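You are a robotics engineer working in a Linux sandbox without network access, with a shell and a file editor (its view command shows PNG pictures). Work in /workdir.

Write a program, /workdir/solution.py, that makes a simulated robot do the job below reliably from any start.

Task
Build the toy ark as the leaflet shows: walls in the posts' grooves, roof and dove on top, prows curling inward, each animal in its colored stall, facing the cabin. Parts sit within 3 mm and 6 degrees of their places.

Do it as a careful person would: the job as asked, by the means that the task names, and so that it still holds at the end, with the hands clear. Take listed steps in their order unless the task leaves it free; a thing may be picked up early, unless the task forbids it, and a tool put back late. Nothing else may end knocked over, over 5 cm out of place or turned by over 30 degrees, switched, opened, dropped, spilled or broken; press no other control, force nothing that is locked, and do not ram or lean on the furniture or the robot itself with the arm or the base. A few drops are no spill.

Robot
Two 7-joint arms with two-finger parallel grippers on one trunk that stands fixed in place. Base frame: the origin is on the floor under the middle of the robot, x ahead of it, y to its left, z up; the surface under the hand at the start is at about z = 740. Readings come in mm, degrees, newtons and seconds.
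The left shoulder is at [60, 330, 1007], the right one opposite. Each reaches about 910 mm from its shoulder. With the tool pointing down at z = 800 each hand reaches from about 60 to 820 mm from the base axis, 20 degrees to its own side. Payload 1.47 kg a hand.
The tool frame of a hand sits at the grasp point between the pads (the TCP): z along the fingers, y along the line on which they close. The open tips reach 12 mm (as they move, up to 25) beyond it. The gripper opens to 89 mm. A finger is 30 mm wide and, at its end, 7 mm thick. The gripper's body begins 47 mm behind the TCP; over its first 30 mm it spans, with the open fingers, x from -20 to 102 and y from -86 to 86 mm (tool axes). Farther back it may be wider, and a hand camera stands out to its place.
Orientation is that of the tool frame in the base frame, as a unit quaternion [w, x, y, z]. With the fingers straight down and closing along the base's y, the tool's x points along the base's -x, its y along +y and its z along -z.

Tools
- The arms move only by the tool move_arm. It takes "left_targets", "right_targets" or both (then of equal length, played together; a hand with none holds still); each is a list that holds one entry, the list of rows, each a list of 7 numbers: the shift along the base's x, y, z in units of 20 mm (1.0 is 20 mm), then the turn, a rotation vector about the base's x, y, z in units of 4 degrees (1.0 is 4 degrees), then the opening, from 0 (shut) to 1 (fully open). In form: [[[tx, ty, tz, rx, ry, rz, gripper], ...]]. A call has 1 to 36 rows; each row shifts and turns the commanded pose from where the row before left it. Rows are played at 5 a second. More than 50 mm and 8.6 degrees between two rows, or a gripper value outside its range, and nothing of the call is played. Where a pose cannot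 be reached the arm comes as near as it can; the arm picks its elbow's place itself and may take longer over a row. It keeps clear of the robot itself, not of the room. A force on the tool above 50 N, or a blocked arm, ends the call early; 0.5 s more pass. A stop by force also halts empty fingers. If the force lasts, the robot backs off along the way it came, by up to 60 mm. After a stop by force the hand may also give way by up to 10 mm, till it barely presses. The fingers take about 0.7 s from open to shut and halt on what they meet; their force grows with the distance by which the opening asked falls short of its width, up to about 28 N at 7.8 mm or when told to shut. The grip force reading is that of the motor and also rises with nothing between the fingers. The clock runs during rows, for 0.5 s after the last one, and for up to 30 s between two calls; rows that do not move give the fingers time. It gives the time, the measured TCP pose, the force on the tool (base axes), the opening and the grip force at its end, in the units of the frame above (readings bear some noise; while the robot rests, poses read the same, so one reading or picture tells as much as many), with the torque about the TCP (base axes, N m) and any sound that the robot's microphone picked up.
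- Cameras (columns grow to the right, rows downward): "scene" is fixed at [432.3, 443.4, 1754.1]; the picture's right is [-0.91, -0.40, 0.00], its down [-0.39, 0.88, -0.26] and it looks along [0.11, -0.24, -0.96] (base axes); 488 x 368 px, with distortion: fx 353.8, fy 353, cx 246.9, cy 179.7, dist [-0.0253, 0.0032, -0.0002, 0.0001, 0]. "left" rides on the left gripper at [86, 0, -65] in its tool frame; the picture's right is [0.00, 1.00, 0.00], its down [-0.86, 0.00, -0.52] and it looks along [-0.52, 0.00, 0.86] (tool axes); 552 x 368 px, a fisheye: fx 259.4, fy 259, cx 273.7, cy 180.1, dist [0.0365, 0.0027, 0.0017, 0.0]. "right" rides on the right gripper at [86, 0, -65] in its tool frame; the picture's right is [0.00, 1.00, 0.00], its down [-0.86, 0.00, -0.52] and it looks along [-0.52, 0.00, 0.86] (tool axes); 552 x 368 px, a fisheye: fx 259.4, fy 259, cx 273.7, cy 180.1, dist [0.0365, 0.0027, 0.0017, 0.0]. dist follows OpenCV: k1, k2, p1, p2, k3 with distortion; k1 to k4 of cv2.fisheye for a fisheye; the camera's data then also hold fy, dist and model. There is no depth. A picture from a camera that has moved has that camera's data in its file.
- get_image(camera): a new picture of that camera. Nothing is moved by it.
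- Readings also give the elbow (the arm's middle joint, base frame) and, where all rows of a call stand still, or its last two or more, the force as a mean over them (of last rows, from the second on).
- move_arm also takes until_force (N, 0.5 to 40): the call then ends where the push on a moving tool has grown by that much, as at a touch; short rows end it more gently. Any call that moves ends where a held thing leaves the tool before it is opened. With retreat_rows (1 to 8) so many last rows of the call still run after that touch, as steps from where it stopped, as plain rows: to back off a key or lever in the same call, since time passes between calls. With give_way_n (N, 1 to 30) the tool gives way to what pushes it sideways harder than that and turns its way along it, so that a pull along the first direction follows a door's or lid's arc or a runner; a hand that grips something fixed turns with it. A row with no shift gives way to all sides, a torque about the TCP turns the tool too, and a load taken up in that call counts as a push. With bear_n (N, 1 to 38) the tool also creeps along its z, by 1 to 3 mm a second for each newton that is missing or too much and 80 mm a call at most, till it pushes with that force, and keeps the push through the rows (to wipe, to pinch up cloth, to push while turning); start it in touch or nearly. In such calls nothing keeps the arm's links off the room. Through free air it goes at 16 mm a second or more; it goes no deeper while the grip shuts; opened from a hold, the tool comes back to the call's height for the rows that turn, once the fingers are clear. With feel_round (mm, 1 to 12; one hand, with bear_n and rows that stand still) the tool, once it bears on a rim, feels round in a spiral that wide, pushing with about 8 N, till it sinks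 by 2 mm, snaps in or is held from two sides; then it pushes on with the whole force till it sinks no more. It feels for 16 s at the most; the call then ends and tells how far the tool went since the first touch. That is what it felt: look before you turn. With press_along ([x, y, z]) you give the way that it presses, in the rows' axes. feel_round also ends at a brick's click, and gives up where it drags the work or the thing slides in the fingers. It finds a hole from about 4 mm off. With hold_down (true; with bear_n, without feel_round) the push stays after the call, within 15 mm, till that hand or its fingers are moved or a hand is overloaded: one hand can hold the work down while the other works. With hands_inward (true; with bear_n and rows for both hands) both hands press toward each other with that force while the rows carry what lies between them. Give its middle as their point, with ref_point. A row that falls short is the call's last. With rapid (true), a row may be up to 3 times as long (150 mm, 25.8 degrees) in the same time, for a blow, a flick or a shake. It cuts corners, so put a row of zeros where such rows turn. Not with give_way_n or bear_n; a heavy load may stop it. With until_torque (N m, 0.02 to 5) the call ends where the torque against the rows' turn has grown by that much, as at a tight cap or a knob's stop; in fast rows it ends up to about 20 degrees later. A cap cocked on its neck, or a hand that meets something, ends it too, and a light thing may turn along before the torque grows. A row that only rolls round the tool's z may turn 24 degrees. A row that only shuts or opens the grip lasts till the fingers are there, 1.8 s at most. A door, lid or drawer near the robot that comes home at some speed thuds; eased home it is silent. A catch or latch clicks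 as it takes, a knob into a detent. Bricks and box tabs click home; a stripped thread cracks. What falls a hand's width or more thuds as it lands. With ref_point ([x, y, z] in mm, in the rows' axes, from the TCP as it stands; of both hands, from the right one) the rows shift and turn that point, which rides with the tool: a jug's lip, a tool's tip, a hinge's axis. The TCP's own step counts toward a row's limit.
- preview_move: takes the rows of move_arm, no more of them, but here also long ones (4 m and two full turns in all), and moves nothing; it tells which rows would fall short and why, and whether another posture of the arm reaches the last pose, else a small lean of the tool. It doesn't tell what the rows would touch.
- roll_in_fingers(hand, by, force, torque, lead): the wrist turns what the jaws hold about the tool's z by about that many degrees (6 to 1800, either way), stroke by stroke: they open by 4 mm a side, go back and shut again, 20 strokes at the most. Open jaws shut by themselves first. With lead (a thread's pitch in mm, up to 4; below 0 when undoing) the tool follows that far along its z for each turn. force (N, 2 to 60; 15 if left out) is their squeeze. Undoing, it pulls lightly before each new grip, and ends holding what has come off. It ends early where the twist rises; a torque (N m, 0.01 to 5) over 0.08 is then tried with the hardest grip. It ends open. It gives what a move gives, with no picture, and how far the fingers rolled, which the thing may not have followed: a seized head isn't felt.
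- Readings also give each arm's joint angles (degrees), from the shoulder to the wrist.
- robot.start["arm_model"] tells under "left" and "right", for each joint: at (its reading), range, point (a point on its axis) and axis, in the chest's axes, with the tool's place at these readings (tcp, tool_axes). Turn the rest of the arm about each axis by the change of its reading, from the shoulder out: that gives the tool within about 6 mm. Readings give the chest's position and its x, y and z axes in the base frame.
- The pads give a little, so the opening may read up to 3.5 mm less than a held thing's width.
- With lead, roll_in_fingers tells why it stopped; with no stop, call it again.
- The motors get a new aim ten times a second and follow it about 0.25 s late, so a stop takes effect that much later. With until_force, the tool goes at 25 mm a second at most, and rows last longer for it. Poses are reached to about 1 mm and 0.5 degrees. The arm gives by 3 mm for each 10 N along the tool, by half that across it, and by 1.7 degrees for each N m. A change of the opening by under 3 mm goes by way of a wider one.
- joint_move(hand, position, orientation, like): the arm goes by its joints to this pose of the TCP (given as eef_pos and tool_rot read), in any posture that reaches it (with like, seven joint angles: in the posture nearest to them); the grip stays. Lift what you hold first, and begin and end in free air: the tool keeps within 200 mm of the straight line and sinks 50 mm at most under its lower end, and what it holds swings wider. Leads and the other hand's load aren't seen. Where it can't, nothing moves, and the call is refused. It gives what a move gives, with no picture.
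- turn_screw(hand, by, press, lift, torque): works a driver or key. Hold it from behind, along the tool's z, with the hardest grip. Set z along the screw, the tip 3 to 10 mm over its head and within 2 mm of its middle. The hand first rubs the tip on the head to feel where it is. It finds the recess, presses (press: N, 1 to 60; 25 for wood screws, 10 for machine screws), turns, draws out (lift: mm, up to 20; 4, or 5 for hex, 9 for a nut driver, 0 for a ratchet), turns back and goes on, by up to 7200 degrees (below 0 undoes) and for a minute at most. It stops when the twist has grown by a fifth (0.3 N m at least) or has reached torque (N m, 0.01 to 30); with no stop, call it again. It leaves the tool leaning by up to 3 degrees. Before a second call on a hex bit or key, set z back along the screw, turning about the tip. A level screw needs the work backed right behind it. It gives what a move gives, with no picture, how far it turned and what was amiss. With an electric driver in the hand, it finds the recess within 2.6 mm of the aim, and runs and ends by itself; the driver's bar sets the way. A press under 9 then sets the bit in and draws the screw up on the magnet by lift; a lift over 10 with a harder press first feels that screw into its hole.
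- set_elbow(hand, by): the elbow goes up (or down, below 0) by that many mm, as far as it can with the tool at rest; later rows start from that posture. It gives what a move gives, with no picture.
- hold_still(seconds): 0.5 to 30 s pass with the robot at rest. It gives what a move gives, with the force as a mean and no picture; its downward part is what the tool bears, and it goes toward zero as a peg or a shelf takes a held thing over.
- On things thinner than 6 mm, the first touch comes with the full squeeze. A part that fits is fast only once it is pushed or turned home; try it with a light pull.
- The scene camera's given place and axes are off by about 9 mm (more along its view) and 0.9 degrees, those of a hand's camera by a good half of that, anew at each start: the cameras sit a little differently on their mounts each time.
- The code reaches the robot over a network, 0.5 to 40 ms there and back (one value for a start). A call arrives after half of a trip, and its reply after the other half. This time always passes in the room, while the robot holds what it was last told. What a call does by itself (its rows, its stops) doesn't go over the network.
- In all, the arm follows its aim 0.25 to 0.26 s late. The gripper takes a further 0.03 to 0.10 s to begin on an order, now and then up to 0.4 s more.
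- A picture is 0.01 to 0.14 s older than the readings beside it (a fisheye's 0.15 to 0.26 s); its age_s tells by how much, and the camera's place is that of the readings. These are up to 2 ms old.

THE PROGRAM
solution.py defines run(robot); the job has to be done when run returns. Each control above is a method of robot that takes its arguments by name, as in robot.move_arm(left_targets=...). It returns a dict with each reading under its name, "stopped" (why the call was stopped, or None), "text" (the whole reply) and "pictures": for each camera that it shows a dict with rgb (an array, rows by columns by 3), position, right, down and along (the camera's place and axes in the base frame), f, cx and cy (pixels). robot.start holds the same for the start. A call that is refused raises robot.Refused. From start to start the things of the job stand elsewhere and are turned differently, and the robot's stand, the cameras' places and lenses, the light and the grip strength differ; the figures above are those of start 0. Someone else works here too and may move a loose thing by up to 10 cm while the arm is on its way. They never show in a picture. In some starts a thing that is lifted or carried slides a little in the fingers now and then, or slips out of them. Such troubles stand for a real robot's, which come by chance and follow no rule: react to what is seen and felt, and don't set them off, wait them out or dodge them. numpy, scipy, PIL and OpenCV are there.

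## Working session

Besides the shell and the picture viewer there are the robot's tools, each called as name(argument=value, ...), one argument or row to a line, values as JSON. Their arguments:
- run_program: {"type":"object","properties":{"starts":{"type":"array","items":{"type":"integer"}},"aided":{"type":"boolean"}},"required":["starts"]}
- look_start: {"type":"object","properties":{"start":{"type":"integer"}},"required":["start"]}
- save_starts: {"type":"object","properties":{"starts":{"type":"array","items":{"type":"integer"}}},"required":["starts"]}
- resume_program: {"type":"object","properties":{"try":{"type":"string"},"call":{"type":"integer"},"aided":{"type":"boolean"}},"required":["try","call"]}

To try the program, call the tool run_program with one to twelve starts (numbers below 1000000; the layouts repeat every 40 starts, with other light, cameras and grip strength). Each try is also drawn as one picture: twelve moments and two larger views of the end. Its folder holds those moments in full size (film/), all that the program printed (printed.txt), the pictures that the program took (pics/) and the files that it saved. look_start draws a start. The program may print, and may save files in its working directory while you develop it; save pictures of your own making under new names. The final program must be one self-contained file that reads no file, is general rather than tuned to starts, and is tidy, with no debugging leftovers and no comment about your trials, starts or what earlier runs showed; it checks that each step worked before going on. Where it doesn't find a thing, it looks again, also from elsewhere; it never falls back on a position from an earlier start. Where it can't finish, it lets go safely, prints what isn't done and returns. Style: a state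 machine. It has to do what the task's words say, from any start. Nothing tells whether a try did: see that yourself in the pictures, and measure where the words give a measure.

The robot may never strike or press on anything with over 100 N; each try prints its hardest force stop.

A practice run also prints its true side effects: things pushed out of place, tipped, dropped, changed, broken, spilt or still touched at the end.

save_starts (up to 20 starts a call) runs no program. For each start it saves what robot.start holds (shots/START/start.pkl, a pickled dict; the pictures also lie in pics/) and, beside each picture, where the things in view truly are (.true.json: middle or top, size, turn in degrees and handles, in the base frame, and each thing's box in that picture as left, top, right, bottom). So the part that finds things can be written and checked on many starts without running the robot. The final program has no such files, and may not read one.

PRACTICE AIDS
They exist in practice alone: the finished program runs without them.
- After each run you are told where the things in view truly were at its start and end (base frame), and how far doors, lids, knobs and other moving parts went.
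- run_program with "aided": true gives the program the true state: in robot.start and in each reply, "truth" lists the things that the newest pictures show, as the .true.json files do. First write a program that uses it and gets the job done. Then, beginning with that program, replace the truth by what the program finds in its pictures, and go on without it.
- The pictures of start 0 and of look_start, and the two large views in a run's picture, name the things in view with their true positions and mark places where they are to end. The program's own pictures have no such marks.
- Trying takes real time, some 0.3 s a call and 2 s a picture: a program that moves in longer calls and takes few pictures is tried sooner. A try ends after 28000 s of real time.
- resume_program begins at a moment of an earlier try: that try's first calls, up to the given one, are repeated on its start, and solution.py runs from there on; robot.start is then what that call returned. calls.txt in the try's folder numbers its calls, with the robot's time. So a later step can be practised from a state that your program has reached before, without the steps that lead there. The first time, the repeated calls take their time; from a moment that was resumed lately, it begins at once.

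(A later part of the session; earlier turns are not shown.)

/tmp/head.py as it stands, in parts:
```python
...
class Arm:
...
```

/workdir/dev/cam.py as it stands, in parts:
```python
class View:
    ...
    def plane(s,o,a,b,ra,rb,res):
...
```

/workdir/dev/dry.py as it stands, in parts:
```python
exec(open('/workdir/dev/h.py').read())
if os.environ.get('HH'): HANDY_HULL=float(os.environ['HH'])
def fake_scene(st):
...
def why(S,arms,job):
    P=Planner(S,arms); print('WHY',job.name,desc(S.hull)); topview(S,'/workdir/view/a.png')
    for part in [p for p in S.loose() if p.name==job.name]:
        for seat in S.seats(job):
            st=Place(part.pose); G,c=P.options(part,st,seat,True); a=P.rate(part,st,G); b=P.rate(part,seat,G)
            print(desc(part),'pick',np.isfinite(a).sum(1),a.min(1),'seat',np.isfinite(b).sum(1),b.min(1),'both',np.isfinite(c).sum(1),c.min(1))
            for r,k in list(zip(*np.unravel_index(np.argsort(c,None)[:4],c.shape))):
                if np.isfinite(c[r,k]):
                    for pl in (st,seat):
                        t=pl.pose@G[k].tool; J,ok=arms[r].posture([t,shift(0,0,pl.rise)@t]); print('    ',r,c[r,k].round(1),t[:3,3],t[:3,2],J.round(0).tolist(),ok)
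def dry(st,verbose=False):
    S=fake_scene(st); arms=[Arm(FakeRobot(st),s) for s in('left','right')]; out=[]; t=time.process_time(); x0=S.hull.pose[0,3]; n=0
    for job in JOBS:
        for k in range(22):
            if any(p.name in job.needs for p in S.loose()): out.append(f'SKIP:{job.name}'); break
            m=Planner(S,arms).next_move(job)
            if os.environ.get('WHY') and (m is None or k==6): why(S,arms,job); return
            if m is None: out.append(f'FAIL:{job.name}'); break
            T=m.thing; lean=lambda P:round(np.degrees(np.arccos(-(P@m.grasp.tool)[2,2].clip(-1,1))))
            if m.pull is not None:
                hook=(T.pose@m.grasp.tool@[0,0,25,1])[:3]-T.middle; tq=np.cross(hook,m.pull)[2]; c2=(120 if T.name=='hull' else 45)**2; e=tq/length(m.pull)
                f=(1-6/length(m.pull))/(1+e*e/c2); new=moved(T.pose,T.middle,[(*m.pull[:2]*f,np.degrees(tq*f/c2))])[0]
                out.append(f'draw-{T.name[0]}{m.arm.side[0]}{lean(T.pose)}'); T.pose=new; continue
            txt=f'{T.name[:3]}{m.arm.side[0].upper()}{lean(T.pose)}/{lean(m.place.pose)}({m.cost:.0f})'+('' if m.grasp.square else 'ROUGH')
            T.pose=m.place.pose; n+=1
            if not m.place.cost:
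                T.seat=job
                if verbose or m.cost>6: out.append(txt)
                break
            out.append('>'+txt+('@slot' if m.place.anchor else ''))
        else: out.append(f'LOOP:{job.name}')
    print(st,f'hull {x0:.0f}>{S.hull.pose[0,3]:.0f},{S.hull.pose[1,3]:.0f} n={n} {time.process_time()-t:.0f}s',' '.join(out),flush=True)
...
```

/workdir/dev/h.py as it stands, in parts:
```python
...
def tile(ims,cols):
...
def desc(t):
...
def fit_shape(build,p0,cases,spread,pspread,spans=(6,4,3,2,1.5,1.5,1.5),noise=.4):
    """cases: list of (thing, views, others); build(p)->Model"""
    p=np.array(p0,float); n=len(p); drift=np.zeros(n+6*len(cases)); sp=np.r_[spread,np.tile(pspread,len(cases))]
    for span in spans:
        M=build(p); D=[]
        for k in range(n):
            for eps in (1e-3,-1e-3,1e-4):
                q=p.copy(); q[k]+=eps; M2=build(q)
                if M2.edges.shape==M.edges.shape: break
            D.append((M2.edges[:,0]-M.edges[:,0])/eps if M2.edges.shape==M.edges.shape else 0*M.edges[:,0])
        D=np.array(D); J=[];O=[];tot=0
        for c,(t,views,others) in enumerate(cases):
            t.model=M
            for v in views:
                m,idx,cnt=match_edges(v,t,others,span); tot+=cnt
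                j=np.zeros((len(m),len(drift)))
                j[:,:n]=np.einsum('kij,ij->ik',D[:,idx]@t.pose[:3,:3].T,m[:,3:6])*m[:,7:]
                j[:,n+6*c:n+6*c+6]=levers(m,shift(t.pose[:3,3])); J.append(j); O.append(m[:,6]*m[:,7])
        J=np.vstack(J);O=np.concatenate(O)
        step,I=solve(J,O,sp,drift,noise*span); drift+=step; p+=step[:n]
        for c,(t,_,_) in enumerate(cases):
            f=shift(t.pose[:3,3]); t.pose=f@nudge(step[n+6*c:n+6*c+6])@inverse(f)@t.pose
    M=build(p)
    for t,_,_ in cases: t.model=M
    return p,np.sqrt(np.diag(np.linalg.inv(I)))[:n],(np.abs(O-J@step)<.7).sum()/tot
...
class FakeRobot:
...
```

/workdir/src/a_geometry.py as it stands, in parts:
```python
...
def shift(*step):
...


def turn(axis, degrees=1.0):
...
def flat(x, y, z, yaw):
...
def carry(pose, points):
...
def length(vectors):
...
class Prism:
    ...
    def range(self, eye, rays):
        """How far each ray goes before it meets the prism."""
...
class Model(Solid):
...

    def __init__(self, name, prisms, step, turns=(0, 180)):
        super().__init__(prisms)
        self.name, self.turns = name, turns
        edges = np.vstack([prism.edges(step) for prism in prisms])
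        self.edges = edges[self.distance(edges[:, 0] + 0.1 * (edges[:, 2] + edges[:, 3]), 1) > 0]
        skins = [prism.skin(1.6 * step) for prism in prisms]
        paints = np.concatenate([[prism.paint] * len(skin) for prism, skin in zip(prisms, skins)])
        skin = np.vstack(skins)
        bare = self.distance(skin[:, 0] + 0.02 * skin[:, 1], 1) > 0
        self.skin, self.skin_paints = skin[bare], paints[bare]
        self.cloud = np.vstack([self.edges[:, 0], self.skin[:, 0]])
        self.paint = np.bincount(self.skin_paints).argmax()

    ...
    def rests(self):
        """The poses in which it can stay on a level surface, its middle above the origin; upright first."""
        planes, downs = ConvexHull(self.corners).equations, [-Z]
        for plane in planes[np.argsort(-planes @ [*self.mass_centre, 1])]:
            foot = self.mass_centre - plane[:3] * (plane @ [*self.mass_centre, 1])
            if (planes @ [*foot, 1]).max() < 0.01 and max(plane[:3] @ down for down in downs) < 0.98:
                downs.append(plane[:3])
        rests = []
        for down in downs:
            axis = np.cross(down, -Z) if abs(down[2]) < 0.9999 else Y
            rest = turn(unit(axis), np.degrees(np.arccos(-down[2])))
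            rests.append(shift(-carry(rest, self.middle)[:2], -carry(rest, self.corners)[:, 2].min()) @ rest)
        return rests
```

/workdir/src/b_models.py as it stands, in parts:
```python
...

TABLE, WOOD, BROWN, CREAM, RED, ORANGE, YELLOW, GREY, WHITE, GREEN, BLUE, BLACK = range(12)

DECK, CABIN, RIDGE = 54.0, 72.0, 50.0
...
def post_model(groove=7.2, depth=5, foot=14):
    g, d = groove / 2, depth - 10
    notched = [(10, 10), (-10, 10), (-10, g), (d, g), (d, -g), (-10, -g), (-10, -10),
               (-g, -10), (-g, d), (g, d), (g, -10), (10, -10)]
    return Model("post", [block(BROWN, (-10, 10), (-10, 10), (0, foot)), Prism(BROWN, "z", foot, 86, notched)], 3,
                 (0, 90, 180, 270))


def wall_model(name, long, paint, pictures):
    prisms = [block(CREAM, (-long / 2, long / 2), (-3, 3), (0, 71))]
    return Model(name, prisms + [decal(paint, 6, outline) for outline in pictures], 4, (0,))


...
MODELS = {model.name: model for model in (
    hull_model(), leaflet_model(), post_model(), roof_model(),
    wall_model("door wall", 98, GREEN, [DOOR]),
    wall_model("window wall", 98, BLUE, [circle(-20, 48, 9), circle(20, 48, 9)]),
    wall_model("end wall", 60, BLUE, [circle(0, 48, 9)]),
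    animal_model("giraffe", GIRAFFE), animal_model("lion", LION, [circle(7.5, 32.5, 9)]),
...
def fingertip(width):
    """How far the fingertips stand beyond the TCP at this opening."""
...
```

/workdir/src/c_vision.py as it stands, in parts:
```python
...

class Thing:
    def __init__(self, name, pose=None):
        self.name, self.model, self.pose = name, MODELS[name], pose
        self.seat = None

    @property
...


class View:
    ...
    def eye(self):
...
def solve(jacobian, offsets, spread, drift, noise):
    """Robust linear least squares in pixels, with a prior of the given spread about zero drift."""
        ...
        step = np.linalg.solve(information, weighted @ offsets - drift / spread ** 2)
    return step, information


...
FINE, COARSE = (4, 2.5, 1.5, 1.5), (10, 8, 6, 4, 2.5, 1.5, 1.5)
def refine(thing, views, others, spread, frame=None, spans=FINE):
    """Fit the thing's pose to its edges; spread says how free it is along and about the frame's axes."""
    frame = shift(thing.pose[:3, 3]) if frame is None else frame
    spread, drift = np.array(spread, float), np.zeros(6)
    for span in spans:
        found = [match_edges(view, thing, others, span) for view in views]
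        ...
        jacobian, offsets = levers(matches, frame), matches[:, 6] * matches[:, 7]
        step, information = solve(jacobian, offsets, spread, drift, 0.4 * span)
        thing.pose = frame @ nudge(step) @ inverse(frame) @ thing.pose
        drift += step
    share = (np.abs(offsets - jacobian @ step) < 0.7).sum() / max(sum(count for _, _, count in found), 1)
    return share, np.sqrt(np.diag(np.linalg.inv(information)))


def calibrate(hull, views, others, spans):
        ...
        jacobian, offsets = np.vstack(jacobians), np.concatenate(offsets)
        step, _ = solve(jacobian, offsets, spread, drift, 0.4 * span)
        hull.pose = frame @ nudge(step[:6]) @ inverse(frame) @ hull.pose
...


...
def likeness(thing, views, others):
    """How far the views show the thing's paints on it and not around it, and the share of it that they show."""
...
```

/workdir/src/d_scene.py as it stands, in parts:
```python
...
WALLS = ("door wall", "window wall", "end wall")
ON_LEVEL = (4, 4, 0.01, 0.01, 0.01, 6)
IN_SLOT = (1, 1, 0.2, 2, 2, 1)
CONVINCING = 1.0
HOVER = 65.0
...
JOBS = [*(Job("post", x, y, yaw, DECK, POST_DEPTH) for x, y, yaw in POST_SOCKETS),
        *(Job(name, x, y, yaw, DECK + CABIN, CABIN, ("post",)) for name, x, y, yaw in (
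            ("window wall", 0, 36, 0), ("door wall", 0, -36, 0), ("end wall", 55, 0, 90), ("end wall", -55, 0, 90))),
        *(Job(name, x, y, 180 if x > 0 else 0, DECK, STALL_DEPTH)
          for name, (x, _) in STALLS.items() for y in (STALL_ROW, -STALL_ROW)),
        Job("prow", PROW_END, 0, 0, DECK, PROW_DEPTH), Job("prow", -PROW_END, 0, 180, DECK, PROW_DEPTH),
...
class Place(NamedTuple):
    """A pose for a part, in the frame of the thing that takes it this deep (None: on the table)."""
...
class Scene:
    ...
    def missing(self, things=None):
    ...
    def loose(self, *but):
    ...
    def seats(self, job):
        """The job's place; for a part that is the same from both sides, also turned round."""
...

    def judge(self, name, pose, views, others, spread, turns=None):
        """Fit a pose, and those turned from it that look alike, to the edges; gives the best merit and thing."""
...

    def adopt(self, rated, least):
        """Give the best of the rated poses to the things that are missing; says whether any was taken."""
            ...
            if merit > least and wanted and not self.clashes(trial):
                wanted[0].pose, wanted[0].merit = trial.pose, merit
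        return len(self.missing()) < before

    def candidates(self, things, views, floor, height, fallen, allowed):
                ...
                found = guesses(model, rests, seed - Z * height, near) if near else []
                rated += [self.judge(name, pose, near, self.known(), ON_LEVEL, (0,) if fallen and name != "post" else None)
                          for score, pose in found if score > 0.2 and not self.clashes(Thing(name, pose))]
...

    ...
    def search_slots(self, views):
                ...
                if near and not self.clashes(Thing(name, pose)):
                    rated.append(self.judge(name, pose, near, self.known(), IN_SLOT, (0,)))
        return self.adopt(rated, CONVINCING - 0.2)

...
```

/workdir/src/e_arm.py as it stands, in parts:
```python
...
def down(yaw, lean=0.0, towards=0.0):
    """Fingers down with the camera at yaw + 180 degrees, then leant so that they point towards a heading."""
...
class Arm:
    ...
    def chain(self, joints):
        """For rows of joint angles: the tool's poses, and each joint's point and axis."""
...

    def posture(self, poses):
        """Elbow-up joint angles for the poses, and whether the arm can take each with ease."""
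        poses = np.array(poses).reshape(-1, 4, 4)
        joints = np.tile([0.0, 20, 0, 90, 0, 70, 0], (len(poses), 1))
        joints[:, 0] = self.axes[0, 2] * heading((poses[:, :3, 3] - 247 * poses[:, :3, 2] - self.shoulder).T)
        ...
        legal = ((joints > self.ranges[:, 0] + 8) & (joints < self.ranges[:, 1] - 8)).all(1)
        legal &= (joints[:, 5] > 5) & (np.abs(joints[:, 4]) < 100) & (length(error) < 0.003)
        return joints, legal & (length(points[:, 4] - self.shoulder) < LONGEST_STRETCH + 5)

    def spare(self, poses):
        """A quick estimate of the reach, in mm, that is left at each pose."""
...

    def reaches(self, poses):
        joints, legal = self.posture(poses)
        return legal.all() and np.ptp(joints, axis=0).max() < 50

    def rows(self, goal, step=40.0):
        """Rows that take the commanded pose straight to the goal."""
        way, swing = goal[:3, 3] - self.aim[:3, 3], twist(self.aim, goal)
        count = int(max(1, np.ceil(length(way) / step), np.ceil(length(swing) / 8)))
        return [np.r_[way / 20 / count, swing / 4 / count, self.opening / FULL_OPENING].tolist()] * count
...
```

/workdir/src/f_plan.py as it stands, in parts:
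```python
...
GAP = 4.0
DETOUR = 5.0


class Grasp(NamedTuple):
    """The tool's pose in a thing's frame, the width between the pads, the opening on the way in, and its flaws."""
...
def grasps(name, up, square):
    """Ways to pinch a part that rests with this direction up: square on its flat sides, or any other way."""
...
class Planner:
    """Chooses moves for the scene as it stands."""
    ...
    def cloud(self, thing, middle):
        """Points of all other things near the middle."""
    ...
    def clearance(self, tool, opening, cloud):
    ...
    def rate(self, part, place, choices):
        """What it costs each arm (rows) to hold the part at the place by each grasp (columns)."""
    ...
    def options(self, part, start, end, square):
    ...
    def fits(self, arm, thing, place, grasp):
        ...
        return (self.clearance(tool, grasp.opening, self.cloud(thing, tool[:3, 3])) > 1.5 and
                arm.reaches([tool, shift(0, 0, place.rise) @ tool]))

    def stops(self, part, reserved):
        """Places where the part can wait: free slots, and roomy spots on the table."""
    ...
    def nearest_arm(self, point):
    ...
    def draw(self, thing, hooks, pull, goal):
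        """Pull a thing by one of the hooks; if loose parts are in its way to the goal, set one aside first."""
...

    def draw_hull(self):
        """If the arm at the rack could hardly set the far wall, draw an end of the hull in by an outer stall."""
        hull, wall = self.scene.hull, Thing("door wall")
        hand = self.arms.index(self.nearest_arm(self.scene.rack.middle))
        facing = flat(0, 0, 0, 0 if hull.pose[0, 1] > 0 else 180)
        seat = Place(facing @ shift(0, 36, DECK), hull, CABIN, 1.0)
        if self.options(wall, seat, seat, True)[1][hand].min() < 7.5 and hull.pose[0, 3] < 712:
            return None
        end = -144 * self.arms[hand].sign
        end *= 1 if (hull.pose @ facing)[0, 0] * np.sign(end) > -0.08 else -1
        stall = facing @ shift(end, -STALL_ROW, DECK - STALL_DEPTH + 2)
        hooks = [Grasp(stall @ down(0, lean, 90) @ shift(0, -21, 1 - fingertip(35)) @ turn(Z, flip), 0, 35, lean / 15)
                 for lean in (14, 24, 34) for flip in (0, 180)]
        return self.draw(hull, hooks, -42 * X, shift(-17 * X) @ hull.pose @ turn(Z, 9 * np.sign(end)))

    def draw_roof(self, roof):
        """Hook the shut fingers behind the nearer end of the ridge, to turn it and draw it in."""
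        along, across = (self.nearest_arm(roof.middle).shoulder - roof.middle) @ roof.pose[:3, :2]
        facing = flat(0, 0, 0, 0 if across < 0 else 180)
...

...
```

```bash
cd /workdir; python - <<'E'
p='/workdir/src/e_arm.py'; s=open(p).read()
s=s.replace('''    def posture(self, poses):''','''    def posture(self, poses, swivel):''')
s=s.replace("joints = np.tile([0.0, 20, 0, 90, 0, 70, 0], (len(poses), 1))","joints = np.tile([0.0, 20, swivel, 90, 0, 70, 0], (len(poses), 1))")
s=s.replace("(joints[:, 5] > 5) & (np.abs(joints[:, 4]) < 100)","(joints[:, 5] > 10) & (np.abs(joints[:, 4]) < 125)")
s=s.replace('''    def reaches(self, poses):
        joints, legal = self.posture(poses)
        return legal.all() and np.ptp(joints, axis=0).max() < 50
''','''    def reaches(self, poses):
        """Joint angles for the first pose from which all are reached with ease, the elbow swung if need be."""
        for swivel in (0, 30 * self.sign, -30 * self.sign):
            joints, legal = self.posture(poses, swivel)
            if legal.all() and np.ptp(joints, axis=0).max() < 60:
                return joints[0].tolist()
        return None
''')
open(p,'w').write(s)
p='/workdir/src/a_geometry.py'; s=open(p).read()
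s=s.replace("turns=(0, 180))","turns=((180,),))")
s=s.replace("max(plane[:3] @ down for down in downs) < 0.98:","plane[2] < 0.9 and max(plane[:3] @ down for down in downs) < 0.98:")
s=s.replace('''            if (planes @ [*foot, 1]).max() < 0.01 and plane[2] < 0.9 and max(plane[:3] @ down for down in downs) < 0.98:''','''            steady = (planes @ [*foot, 1]).max() < 0.01 and plane[2] < 0.99
            if steady and max(plane[:3] @ down for down in downs) < 0.98:''')
open(p,'w').write(s)
p='/workdir/src/b_models.py'; s=open(p).read()
s=s.replace("(0, 90, 180, 270))","((30, -30), (90, 180, 270)))").replace("4, (0,))","4, ())")
open(p,'w').write(s)
p='/workdir/src/c_vision.py'; s=open(p).read()
s=s.replace('''    share = (np.abs(offsets - jacobian @ step) < 0.7).sum() / max(sum(count for _, _, count in found), 1)
    return share, np.sqrt(np.diag(np.linalg.inv(information)))''','''    expected = max(sum(count for _, _, count in found), 1)
    return (np.abs(offsets - jacobian @ step) < 0.7).sum() / expected, expected''')
s=s.replace("step, information = solve(","step = solve(").replace("step, _ = solve(","step = solve(").replace("    return step, information\n","    return step\n")
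s=s.replace('''    """Fit the thing's pose to its edges; spread says how free it is along and about the frame's axes."""''','''    """Fit the thing's pose to its edges; spread says how free it is along and about the frame's axes.

    Gives the share of its edges that were found, and their number.
    """''')
open(p,'w').write(s)
p='/workdir/src/d_scene.py'; s=open(p).read()
i=s.index("    def judge("); j=s.index("    def adopt(")
s=s[:i]+'''    def judge(self, name, pose, views, others, spread, turning=True):
        """Fit a pose, and those turned from it that look alike, to the edges; gives the best one's merit and thing."""
        model, rated = MODELS[name], []
        for turns in [(0,), *(model.turns if turning else ())]:
            for yaw in turns:
                trial = Thing(name, pose @ flat(*model.middle, yaw) @ shift(-model.middle), spread)
                share, count = refine(trial, views, others, spread, spans=COARSE if model.radius > 80 else FINE)
                rated.append((share, count, likeness(trial, views, others)[0], trial))
            share, _, paint, best = max(rated, key=lambda r: (r[0] - 0.5) * r[1] / rated[0][1] + r[2])
            pose = best.pose
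            if share + paint < CONVINCING - 0.45:
                break
        return share + paint, best

'''+s[j:]
s=s.replace('''ON_LEVEL, (0,) if fallen and name != "post" else None)''','''ON_LEVEL, not fallen or name == "post")''').replace("IN_SLOT, (0,)))","IN_SLOT, False))")
s=s.replace("wanted[0].pose, wanted[0].merit = trial.pose, merit","wanted[0].pose, wanted[0].play, wanted[0].merit = trial.pose, trial.play, merit")
s=s.replace('''ON_LEVEL = (4, 4, 0.01, 0.01, 0.01, 6)
IN_SLOT = (1, 1, 0.2, 2, 2, 1)
''','')
open(p,'w').write(s)
p='/workdir/src/c_vision.py'; s=open(p).read()
s=s.replace('''class Thing:
    def __init__(self, name, pose=None):
        self.name, self.model, self.pose = name, MODELS[name], pose
''','''# How free a thing is, in mm along and in degrees about the base's axes.
ON_LEVEL, IN_SLOT, ADRIFT = (4, 4, 0.01, 0.01, 0.01, 6), (1, 1, 0.2, 2, 2, 1), (3, 3, 2, 5, 5, 5)


class Thing:
    def __init__(self, name, pose=None, play=ON_LEVEL):
        self.name, self.model, self.pose, self.play = name, MODELS[name], pose, play
''')
open(p,'w').write(s)
p='/workdir/src/f_plan.py'; s=open(p).read()
s=s.replace('''        """If the arm at the rack could hardly set the far wall, draw an end of the hull in by an outer stall."""
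        hull, wall = self.scene.hull, Thing("door wall")
        hand = self.arms.index(self.nearest_arm(self.scene.rack.middle))
        facing = flat(0, 0, 0, 0 if hull.pose[0, 1] > 0 else 180)
        seat = Place(facing @ shift(0, 36, DECK), hull, CABIN, 1.0)
        if self.options(wall, seat, seat, True)[1][hand].min() < 7.5 and hull.pose[0, 3] < 712:
            return None
        end = -144 * self.arms[hand].sign
        end *= 1 if (hull.pose @ facing)[0, 0] * np.sign(end) > -0.08 else -1
''','''        """If a wall could hardly be set, draw an end of the hull in with a fingertip in an outer stall."""
        scene, hull = self.scene, self.scene.hull
        strains = [min(self.options(wall, Place(wall.pose), seat._replace(cost=0.1), True)[1].min()
                       for seat in scene.seats(job))
                   for wall in scene.loose() if wall.name in WALLS and wall.play == IN_SLOT
                   for job in JOBS if job.name == wall.name]
        if max(strains, default=0) < 5.2 and hull.pose[0, 3] < 712:
            return None
        facing = flat(0, 0, 0, 0 if hull.pose[0, 1] > 0 else 180)
        end = -144 * self.nearest_arm(scene.rack.middle).sign
        end *= 1 if (hull.pose @ facing)[0, 0] * np.sign(end) > -0.05 else -1
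''')
s=s.replace("arm.reaches([tool, shift(0, 0, place.rise) @ tool]))","arm.reaches([shift(0, 0, place.rise) @ tool, tool]))")
open(p,'w').write(s)
p='/workdir/dev/dry.py'; s=open(p).read()
s=s.replace("shift(0,0,pl.rise)@t]);","shift(0,0,pl.rise)@t],0);").replace("def dry(st,verbose=False):\n    S=fake_scene(st);","def dry(st,verbose=False):\n    S=fake_scene(st)\n    for p in S.parts: p.play=IN_SLOT if p.name in WALLS+('prow',) else ON_LEVEL\n   ").replace("range(22)","range(12)")
open(p,'w').write(s)
p='/workdir/dev/h.py'; s=open(p).read()
s=s.replace("step,I=solve(J,O,sp,drift,noise*span);","step=solve(J,O,sp,drift,noise*span); I=np.eye(len(sp));")
open(p,'w').write(s)
E
export OMP_NUM_THREADS=1 OPENBLAS_NUM_THREADS=1; (python /tmp/t8.py 0 1 3 7 > /tmp/o1 2>&1 &  python /tmp/t8.py 11 22 30 32 > /tmp/o2 2>&1; wait); cat /tmp/o1 /tmp/o2 | grep -v hul
```

```text
0 0.94 [ 3.  4.  8. 30.] missing [] ['post 0.8 89'] 
1 0.86 [ 3.  4.  9. 44.] missing ['sheep'] ['post 0.5 90', 'sheep 353.6 -113'] 
3 0.95 [ 3.  5. 10. 28.] missing [] [] 
7 0.96 [ 3.  4.  8. 27.] missing [] [] 
11 0.96 [ 3.  4.  8. 27.] missing [] [] 
22 0.95 [ 3.  4.  8. 32.] missing [] [] 
30 0.92 [ 3.  5.  9. 28.] missing [] [] 
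32 0.94 [ 3.  4.  8. 26.] missing [] ['post 0.3 89'] 
```

```bash
cd /workdir; export OMP_NUM_THREADS=1 OPENBLAS_NUM_THREADS=1; (timeout 570 python dev/dry.py 1 3 7 11 17 22 26 30 32 2 4 5 6 8 > /tmp/o1 2>&1 &  timeout 570 python dev/dry.py 9 10 12 13 14 15 16 18 19 20 21 23 24 25 > /tmp/o2 2>&1; wait); cat /tmp/o1 /tmp/o2
```

```text
1 hull 681>681,-45 n=20 34s 
3 hull 728>684,-79 n=24 54s draw-hl14 >girL0/0(1) draw-hr14 draw-hl14 >girR36/36(9)ROUGH endL36/36(6) >eleL24/24(8) >sheR12/12(11)ROUGH
7 hull 694>679,-44 n=20 36s draw-hl14 draw-rr30
11 hull 728>699,22 n=24 43s >girR0/0(1) draw-hl14 >eleL0/0(1) draw-hr14 >sheR36/36(8)ROUGH >girR0/0(8) girR36/36(7) proL37/36(6) rooR45/45(11)
17 hull 766>694,-13 n=20 41s draw-hl14 draw-hr14 draw-hl14 draw-hr14 draw-hl14 proR45/45(8) draw-rr30
22 hull 743>686,-29 n=21 43s draw-hl14 draw-hl14 draw-hr14 >eleR0/0(1) draw-hl14 >lioR0/0(7) FAIL:dove
26 hull 684>684,38 n=21 34s >sheL12/12(8) draw-rr30
30 hull 677>677,98 n=20 32s 
32 hull 690>690,41 n=22 34s >lioR12/12(2) >sheR0/0(7)
2 hull 699>699,-13 n=23 36s >sheR0/0(7) >proR0/0(10)@slot >dovR0/0(10)@slot
4 hull 717>615,-65 n=24 64s >girR0/0(1) draw-hl14 >sheR0/0(1) draw-hr14 draw-hl14 >lioL0/0(1) draw-hr14 draw-hl14 >eleL0/0(1) draw-hr14 draw-hl14
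5 hull 679>679,11 n=21 37s >girR45/45(10) proR45/45(8)
9 hull 683>683,46 n=20 33s proL45/45(8) draw-rr42
10 hull 675>675,-50 n=17 36s FAIL:window wall SKIP:roof SKIP:dove
12 hull 717>702,140 n=32 187s draw-hl14 >girL0/0(1) >lioL0/0(1) >lioL0/0(1) >lioL0/0(1) >lioL0/0(1) >lioL0/0(1) >lioL0/0(1) >lioL0/0(1) >lioL0/0(1) >lioL0/0(1) >lioL0/0(1) >lioL0/0(1) LOOP:elephant rooL36/36(7) >dovR36/36(12)@slot
13 hull 675>675,150 n=20 34s rooR36/36(7)
14 hull 722>708,69 n=24 40s >eleR0/0(1) >eleL12/12(1) draw-hr14 >girR0/0(8) >proR0/0(10)@slot rooR36/36(8)
15 hull 715>701,157 n=21 32s draw-hl14 >rooR0/0(9)
16 hull 661>661,136 n=20 30s 
18 hull 666>666,55 n=21 34s >dovR0/0(9)@slot
19 hull 676>662,-28 n=21 38s >eleL0/0(1) draw-hl14
20 hull 722>707,169 n=23 36s >lioL0/0(1) draw-hl14 >rooR12/12(11) >dovR0/0(9)@slot
21 hull 711>711,33 n=22 33s >sheR0/0(7) >proR0/0(9)@slot rooR36/36(7)
```

```bash
cd /workdir; sed -i 's/min(self.options(wall, Place(wall.pose), seat._replace(cost=0.1), True)\[1\].min()/min(self.options(wall, Place(wall.pose, cost=0.1), seat._replace(cost=0.1), True)[1].min()/' src/f_plan.py; sed -i 's/if m is None or k==6/if m is None or k==4/; s/(m is None or k==6)/(m is None or k==4 and job.name!="post")/' dev/dry.py; export OMP_NUM_THREADS=1 WHY=1; (python dev/dry.py 22 10 > /tmp/o1 2>&1 &  (sleep 30; python dev/dry.py 12 > /tmp/o2 2>&1); wait); cat /tmp/o1 /tmp/o2 | cut -c1-230
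```

```text
WHY dove hull [685.73 -29.14 739.57] yaw 93.3 up [-0. -0.  1.]
Traceback (most recent call last):
  File "/workdir/dev/dry.py", line 63, in <module>
    for st in map(int,sys.argv[1:]): dry(st,len(sys.argv)<4)
                                     ~~~^^^^^^^^^^^^^^^^^^^^
  File "/workdir/dev/dry.py", line 46, in dry
    if os.environ.get('WHY') and (m is None or k==4 and job.name!="post"): why(S,arms,job); return
                                                                           ~~~^^^^^^^^^^^^
  File "/workdir/dev/dry.py", line 33, in why
    print(desc(part),'pick',np.isfinite(a).sum(1),a.min(1),'seat',np.isfinite(b).sum(1),b.min(1),'both',np.isfinite(c).sum(1),c.min(1))
                                                  ~~~~~^^^
ValueError: zero-size array to reduction operation minimum which has no identity
WHY elephant hull [702.16 140.   740.  ] yaw -80.5 up [0. 0. 1.]
elephant [465.86  -2.28 740.  ] yaw 83.0 up [0. 0. 1.] pick [150 150] [0. 0.] seat [0 0] [inf inf] both [0 0] [inf inf]
elephant [ 601.63 -273.09  740.  ] yaw -165.1 up [0. 0. 1.] pick [  0 118] [inf  0.] seat [0 0] [inf inf] both [0 0] [inf inf]
```

View /workdir/view/a.png

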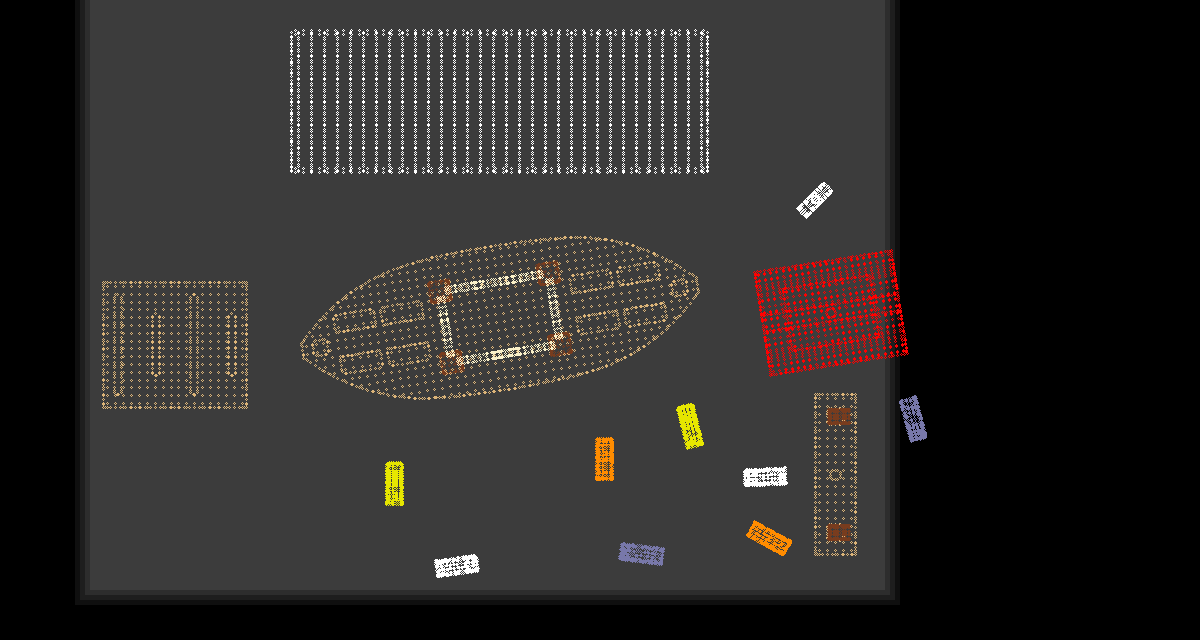

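```bash
cd /workdir; cat > /tmp/t15.py <<'E'
exec(open('/workdir/dev/h.py').read())
arms=[Arm(FakeRobot(0),s) for s in('left','right')]
S=Scene(); S.hull.pose=flat(0,0,740,0); base=[]
P=Planner(S,arms)
for job in JOBS:
    part=[p for p in S.missing(S.parts) if p.name==job.name][0]; G=grasps(job.name,(0,0,1.),True); seats=S.seats(job); T=[];C=[]
    for s in seats:
        cl=P.cloud(part,s.pose[:3,3])
        for g in G:
            r=P.clearance(s.pose@g.tool,g.opening,cl)
            if r>1.5: T.append(shift(0,0,-740)@s.pose@g.tool); C.append(g.cost+((8-r)/4)**2)
    base.append((job,np.array(T),np.array(C),seats[0].rise)); part.pose=seats[0].pose
def costs(H):
    out=[]
    for job,T,C,rise in base:
        t=H@T; lean=np.degrees(np.arccos(-t[:,2,2].clip(-1,1)))
        sp=np.array([np.minimum(a.spare(t),a.spare(shift(0,0,rise)@t)) for a in (arms[:1] if job.name in WALLS else arms)])
        out.append(np.where(sp>0,(lean/30)**2+(np.maximum(30-sp,0)/30)**2+C,np.inf).min())
    return np.array(out)
for lim in (3.3,4.2):
 print('lim',lim)
 for hy in (-80,-50,-20,10,40,70,100,140,170):
    row=[]
    for yaw in (-100,-95,-90,-85,-80):
        r=[]
        for fl in (0,180):
            for hx in range(600,760,4):
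                c=costs(flat(hx,hy,740,yaw+fl)); c[-2]-=.7
                if c.max()>lim: break
            r.append(f'{hx-4}{JOBS[c.argmax()].name[:3]}')
        row.append('/'.join(r))
    print('%4d'%hy,'  '.join(row))
E
python /tmp/t15.py
```

```text
lim 3.3
 -80 644end/644end  636end/636end  624end/624end  616end/616end  608end/608end
 -50 656win/656doo  660end/660end  652end/652end  644end/644end  632end/632end
 -20 664win/664doo  680win/680doo  676end/676end  664end/664end  656end/656end
  10 676win/672doo  688win/688doo  696end/696end  688end/688end  680end/680end
  40 680win/680doo  696win/696doo  708win/708doo  704end/704gir  688lio/684gir
  70 688win/684doo  700win/700doo  716win/712doo  704ele/696gir  684lio/676gir
 100 692win/688doo  704win/704doo  720win/704gir  696ele/688gir  680ele/672gir
 140 692win/692doo  708win/708doo  708ele/692gir  700ele/688gir  696ele/684gir
 170 696win/696doo  708win/704gir  712ele/700gir  708ele/696gir  704ele/696gir
lim 4.2
 -80 648win/648doo  664win/668doo  668end/668end  652end/652end  640end/640end
 -50 660win/660doo  676win/676doo  692win/692end  680end/680end  668end/668end
 -20 668win/668doo  684win/684doo  700win/700doo  704end/704end  692end/692end
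  10 676win/676doo  692win/692doo  708win/708doo  720lio/716gir  692lio/692gir
  40 684win/684doo  696win/696doo  712win/712doo  716lio/712gir  692lio/688gir
  70 688win/688doo  700win/700doo  716win/716doo  712ele/708gir  688ele/684gir
 100 692win/692doo  704win/704doo  720win/720doo  708ele/700gir  680ele/688she
 140 696win/696doo  708win/708doo  724ele/712gir  700ele/704she  696ele/704she
 170 696win/696doo  712win/712doo  712ele/712gir  708ele/712she  704ele/712she
```

```bash
cd /workdir; python - <<'E'
p='/workdir/src/f_plan.py'; s=open(p).read()
i=s.index("    def draw_hull(self):"); j=s.index("    def draw_roof(")
s=s[:i]+'''    def draw_hull(self):
        """If some seats are hard to reach, draw the hull's farther end in with a fingertip in an outer stall."""
        hull, shoulder = self.scene.hull, self.nearest_arm(self.scene.rack.middle).shoulder
        facing = turn(Z, 0 if hull.pose[0, 1] > 0 else 180)
        axis = (hull.pose @ facing)[:3, 0]
        end, slant = np.copysign(STALLS["lion"][0], axis[0]), abs(axis[0]) * STALLS["lion"][0]
        end_walls = carry(hull.pose, [(55, 0, 0), (-55, 0, 0)])
        excess = max(hull.pose[0, 3] + slant - HANDY_DEPTH, length((end_walls - shoulder)[:, :2]).max() - HANDY_REACH)
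        if excess < 0:
            return None
        way = np.clip(max(excess + slant, 1.7 * slant), 15, 40)
        stall = facing @ shift(end, -STALL_ROW, DECK - STALL_DEPTH + 2)
        hooks = [Grasp(stall @ down(0, lean, 90) @ shift(0, -21, 1 - fingertip(35)) @ turn(Z, flip), 0, 35, lean / 15)
                 for lean in (14, 24, 34) for flip in (0, 180)]
        goal = shift(-0.4 * way * X) @ hull.pose @ turn(Z, np.copysign(way / 4.3, end))
        return self.draw(hull, hooks, -(way + 4) * X, goal)

'''+s[j:]
s=s.replace("DETOUR = 5.0\n","DETOUR = 5.0\nHANDY_DEPTH, HANDY_REACH = 705.0, 762.0\n")
open(p,'w').write(s)
p='/workdir/dev/dry.py'; s=open(p).read()
s=s.replace("G,c=P.options(part,st,seat,True);","sq=len(P.options(part,st,seat,True)[0])>0; G,c=P.options(part,st,seat,sq);")
open(p,'w').write(s)
E
export OMP_NUM_THREADS=1 WHY=1; (python dev/dry.py 22  > /tmp/o1 2>&1 &  (sleep 30; python dev/dry.py 10 > /tmp/o2 2>&1); wait); cat /tmp/o1 /tmp/o2 | cut -c1-230
```

```text
WHY dove hull [696.73 -29.14 739.57] yaw 90.9 up [-0. -0.  1.]
dove [ 606.01 -433.41  745.57] yaw -57.2 up [-0.84 -0.54 -0.  ] pick [ 0 57] [ inf 0.08] seat [0 0] [inf inf] both [0 0] [inf inf]
WHY window wall hull [675. -50. 740.] yaw -90.0 up [0. 0. 1.]
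window wall [675. 322. 746.] yaw 0.0 up [0. 0. 1.] pick [118   0] [ 0. inf] seat [18 36] [1.78 0.72] both [16  0] [4.68  inf]
     0 4.7 [666.34 322.   817.82] [ 0.59  0.   -0.81] [[2.0, 27.0, 0.0, 127.0, 8.0, -10.0, -6.0], [-0.0, 17.0, 0.0, 127.0, -6.0, -0.0, 6.0]] [False False]
     0 4.7 [711.   -41.34 865.82] [ 0.   -0.59 -0.81] [[21.0, 56.0, 0.0, 58.0, 40.0, 59.0, -88.0], [21.0, 52.0, 0.0, 49.0, 36.0, 68.0, -80.0]] [ True  True]
     0 4.7 [666.34 322.   817.82] [ 0.59  0.   -0.81] [[2.0, 27.0, 0.0, 127.0, 8.0, -10.0, 174.0], [-0.0, 17.0, 0.0, 127.0, -6.0, -0.0, -174.0]] [False False]
     0 4.7 [711.   -41.34 865.82] [ 0.   -0.59 -0.81] [[21.0, 56.0, 0.0, 58.0, 40.0, 59.0, 92.0], [21.0, 52.0, 0.0, 50.0, 36.0, 68.0, 100.0]] [ True  True]
     0 4.9 [681.04 322.   817.82] [ 0.59  0.   -0.81] [[3.0, 29.0, 0.0, 123.0, 12.0, -8.0, 170.0], [0.0, 19.0, 0.0, 124.0, -5.0, 1.0, -175.0]] [False False]
     0 4.9 [711.   -56.04 865.82] [ 0.   -0.59 -0.81] [[22.0, 58.0, 0.0, 55.0, 39.0, 59.0, 94.0], [22.0, 55.0, 0.0, 46.0, 36.0, 69.0, 102.0]] [ True  True]
     0 4.9 [681.04 322.   817.82] [ 0.59  0.   -0.81] [[3.0, 29.0, 0.0, 123.0, 12.0, -8.0, -10.0], [0.0, 19.0, 0.0, 124.0, -5.0, 1.0, 5.0]] [False False]
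     0 4.9 [711.   -56.04 865.82] [ 0.   -0.59 -0.81] [[22.0, 58.0, 0.0, 55.0, 39.0, 59.0, -86.0], [22.0, 55.0, 0.0, 46.0, 36.0, 69.0, -78.0]] [ True  True]
window wall [675. 322. 746.] yaw 0.0 up [0. 0. 1.] pick [118   0] [ 0. inf] seat [18 36] [1.78 0.72] both [0 0] [inf inf]
```

```bash
cd /workdir; sed -i 's/for swivel in (0, 30 \* self.sign, -30 \* self.sign):/for swivel in np.array([0, 30, -30, 60]) * self.sign:/' src/e_arm.py; cat > /tmp/t16.py <<'E'
exec(open('/workdir/dev/dry.py').read().split("if __name__")[0])
S=fake_scene(22); arms=[Arm(FakeRobot(0),s) for s in('left','right')]
for sw in (0,30,-30,60,-60):
    for a,y in zip(arms,(322,-322)):
        t=shift(666,y,818)@down(0,36,0); J,ok=a.posture([shift(0,0,65)@t,t],sw*a.sign); T,Pp,A=a.chain(J); print(sw,a.side,J.round(0).tolist(),ok,Pp[0,3])
S.hull.pose[0,3]=697
for job in JOBS[:-1]:
    p=[p for p in S.loose() if p.name==job.name][0]; p.pose=S.seats(job)[0].pose; p.seat=job
P=Planner(S,arms); d=S.parts[-1]; st=Place(d.pose)
for stop in P.stops(d,())[:6]:
    G,c=P.options(d,st,stop,False); print(desc(Thing('dove',stop.pose)),len(G),np.isfinite(P.rate(d,stop,G)).sum(1),np.isfinite(c).sum(1),c.min(), P.leg(d,st,stop,False) is not None, P.leg(d,stop,S.seats(JOBS[-1])[0],True) is not None)
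for g in G:
    if abs(g.tool[0,1])>.9 and abs(g.tool[2,2])>.6: print(g.tool[:3,3],g.tool[:3,2],g.width,g.cost)
E
python /tmp/t16.py
```

```text
0 left [[-0.0, 17.0, 0.0, 127.0, -6.0, -0.0, -174.0], [2.0, 27.0, 0.0, 127.0, 8.0, -10.0, 174.0]] [False False] [ 197.16  330.1  1271.3 ]
0 right [[-0.0, 17.0, 0.0, 127.0, -6.0, -0.0, -174.0], [2.0, 27.0, 0.0, 127.0, 8.0, -10.0, 174.0]] [False False] [ 197.17 -330.17 1271.38]
30 left [[-34.0, 21.0, 30.0, 122.0, -57.0, 6.0, -133.0], [-34.0, 32.0, 30.0, 115.0, -91.0, 8.0, -105.0]] [False False] [ 198.71  390.49 1263.46]
30 right [[35.0, 21.0, -30.0, 122.0, 54.0, 5.0, 138.0], [36.0, 33.0, -30.0, 115.0, 90.0, 7.0, 107.0]] [False False] [ 196.93 -265.33 1263.47]
-30 left [[35.0, 21.0, -30.0, 122.0, 54.0, 5.0, 138.0], [36.0, 33.0, -30.0, 115.0, 90.0, 7.0, 107.0]] [False False] [ 196.93  265.28 1263.37]
-30 right [[-34.0, 21.0, 30.0, 122.0, -57.0, 6.0, -133.0], [-34.0, 32.0, 30.0, 116.0, -91.0, 8.0, -105.0]] [False False] [ 198.71 -390.52 1263.54]
60 left [[-59.0, 34.0, 60.0, 119.0, -81.0, 21.0, -121.0], [-58.0, 48.0, 60.0, 117.0, -101.0, 27.0, -109.0]] [ True  True] [ 195.4   465.78 1234.8 ]
60 right [[61.0, 34.0, -60.0, 119.0, 80.0, 21.0, 123.0], [60.0, 48.0, -60.0, 117.0, 101.0, 26.0, 111.0]] [ True  True] [ 191.35 -188.83 1233.97]
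-60 left [[61.0, 34.0, -60.0, 119.0, 80.0, 20.0, 123.0], [60.0, 48.0, -60.0, 117.0, 101.0, 26.0, 111.0]] [ True  True] [ 191.35  188.83 1233.89]
-60 right [[-59.0, 34.0, 60.0, 119.0, -81.0, 21.0, -121.0], [-58.0, 47.0, 60.0, 117.0, -101.0, 27.0, -109.0]] [ True  True] [ 195.41 -465.75 1234.92]
dove [ 595.01 -394.91  745.57] yaw 0.0 up [-0.  0.  1.] 180 [0 0] [0 0] inf False True
dove [ 595.01 -394.91  745.57] yaw 90.0 up [-0.  0.  1.] 180 [0 0] [0 0] inf False True
dove [ 595.01 -394.91  745.57] yaw -180.0 up [-0.  0.  1.] 180 [0 0] [0 0] inf False True
dove [ 595.01 -394.91  745.57] yaw -90.0 up [-0.  0.  1.] 180 [0 0] [0 0] inf False True
dove [520.     0.   739.57] yaw 0.0 up [0. 0. 1.] 180 [0 0] [0 0] inf False True
dove [520.     0.   739.57] yaw 30.0 up [0. 0. 1.] 180 [0 0] [0 0] inf False True
[-0.   25.12  4.24] [ 0.   -0.71  0.71] 6.904293994002682 5.15097019545412
[-0.   25.12  4.24] [ 0.   -0.71  0.71] 6.904293994002682 5.15097019545412
```

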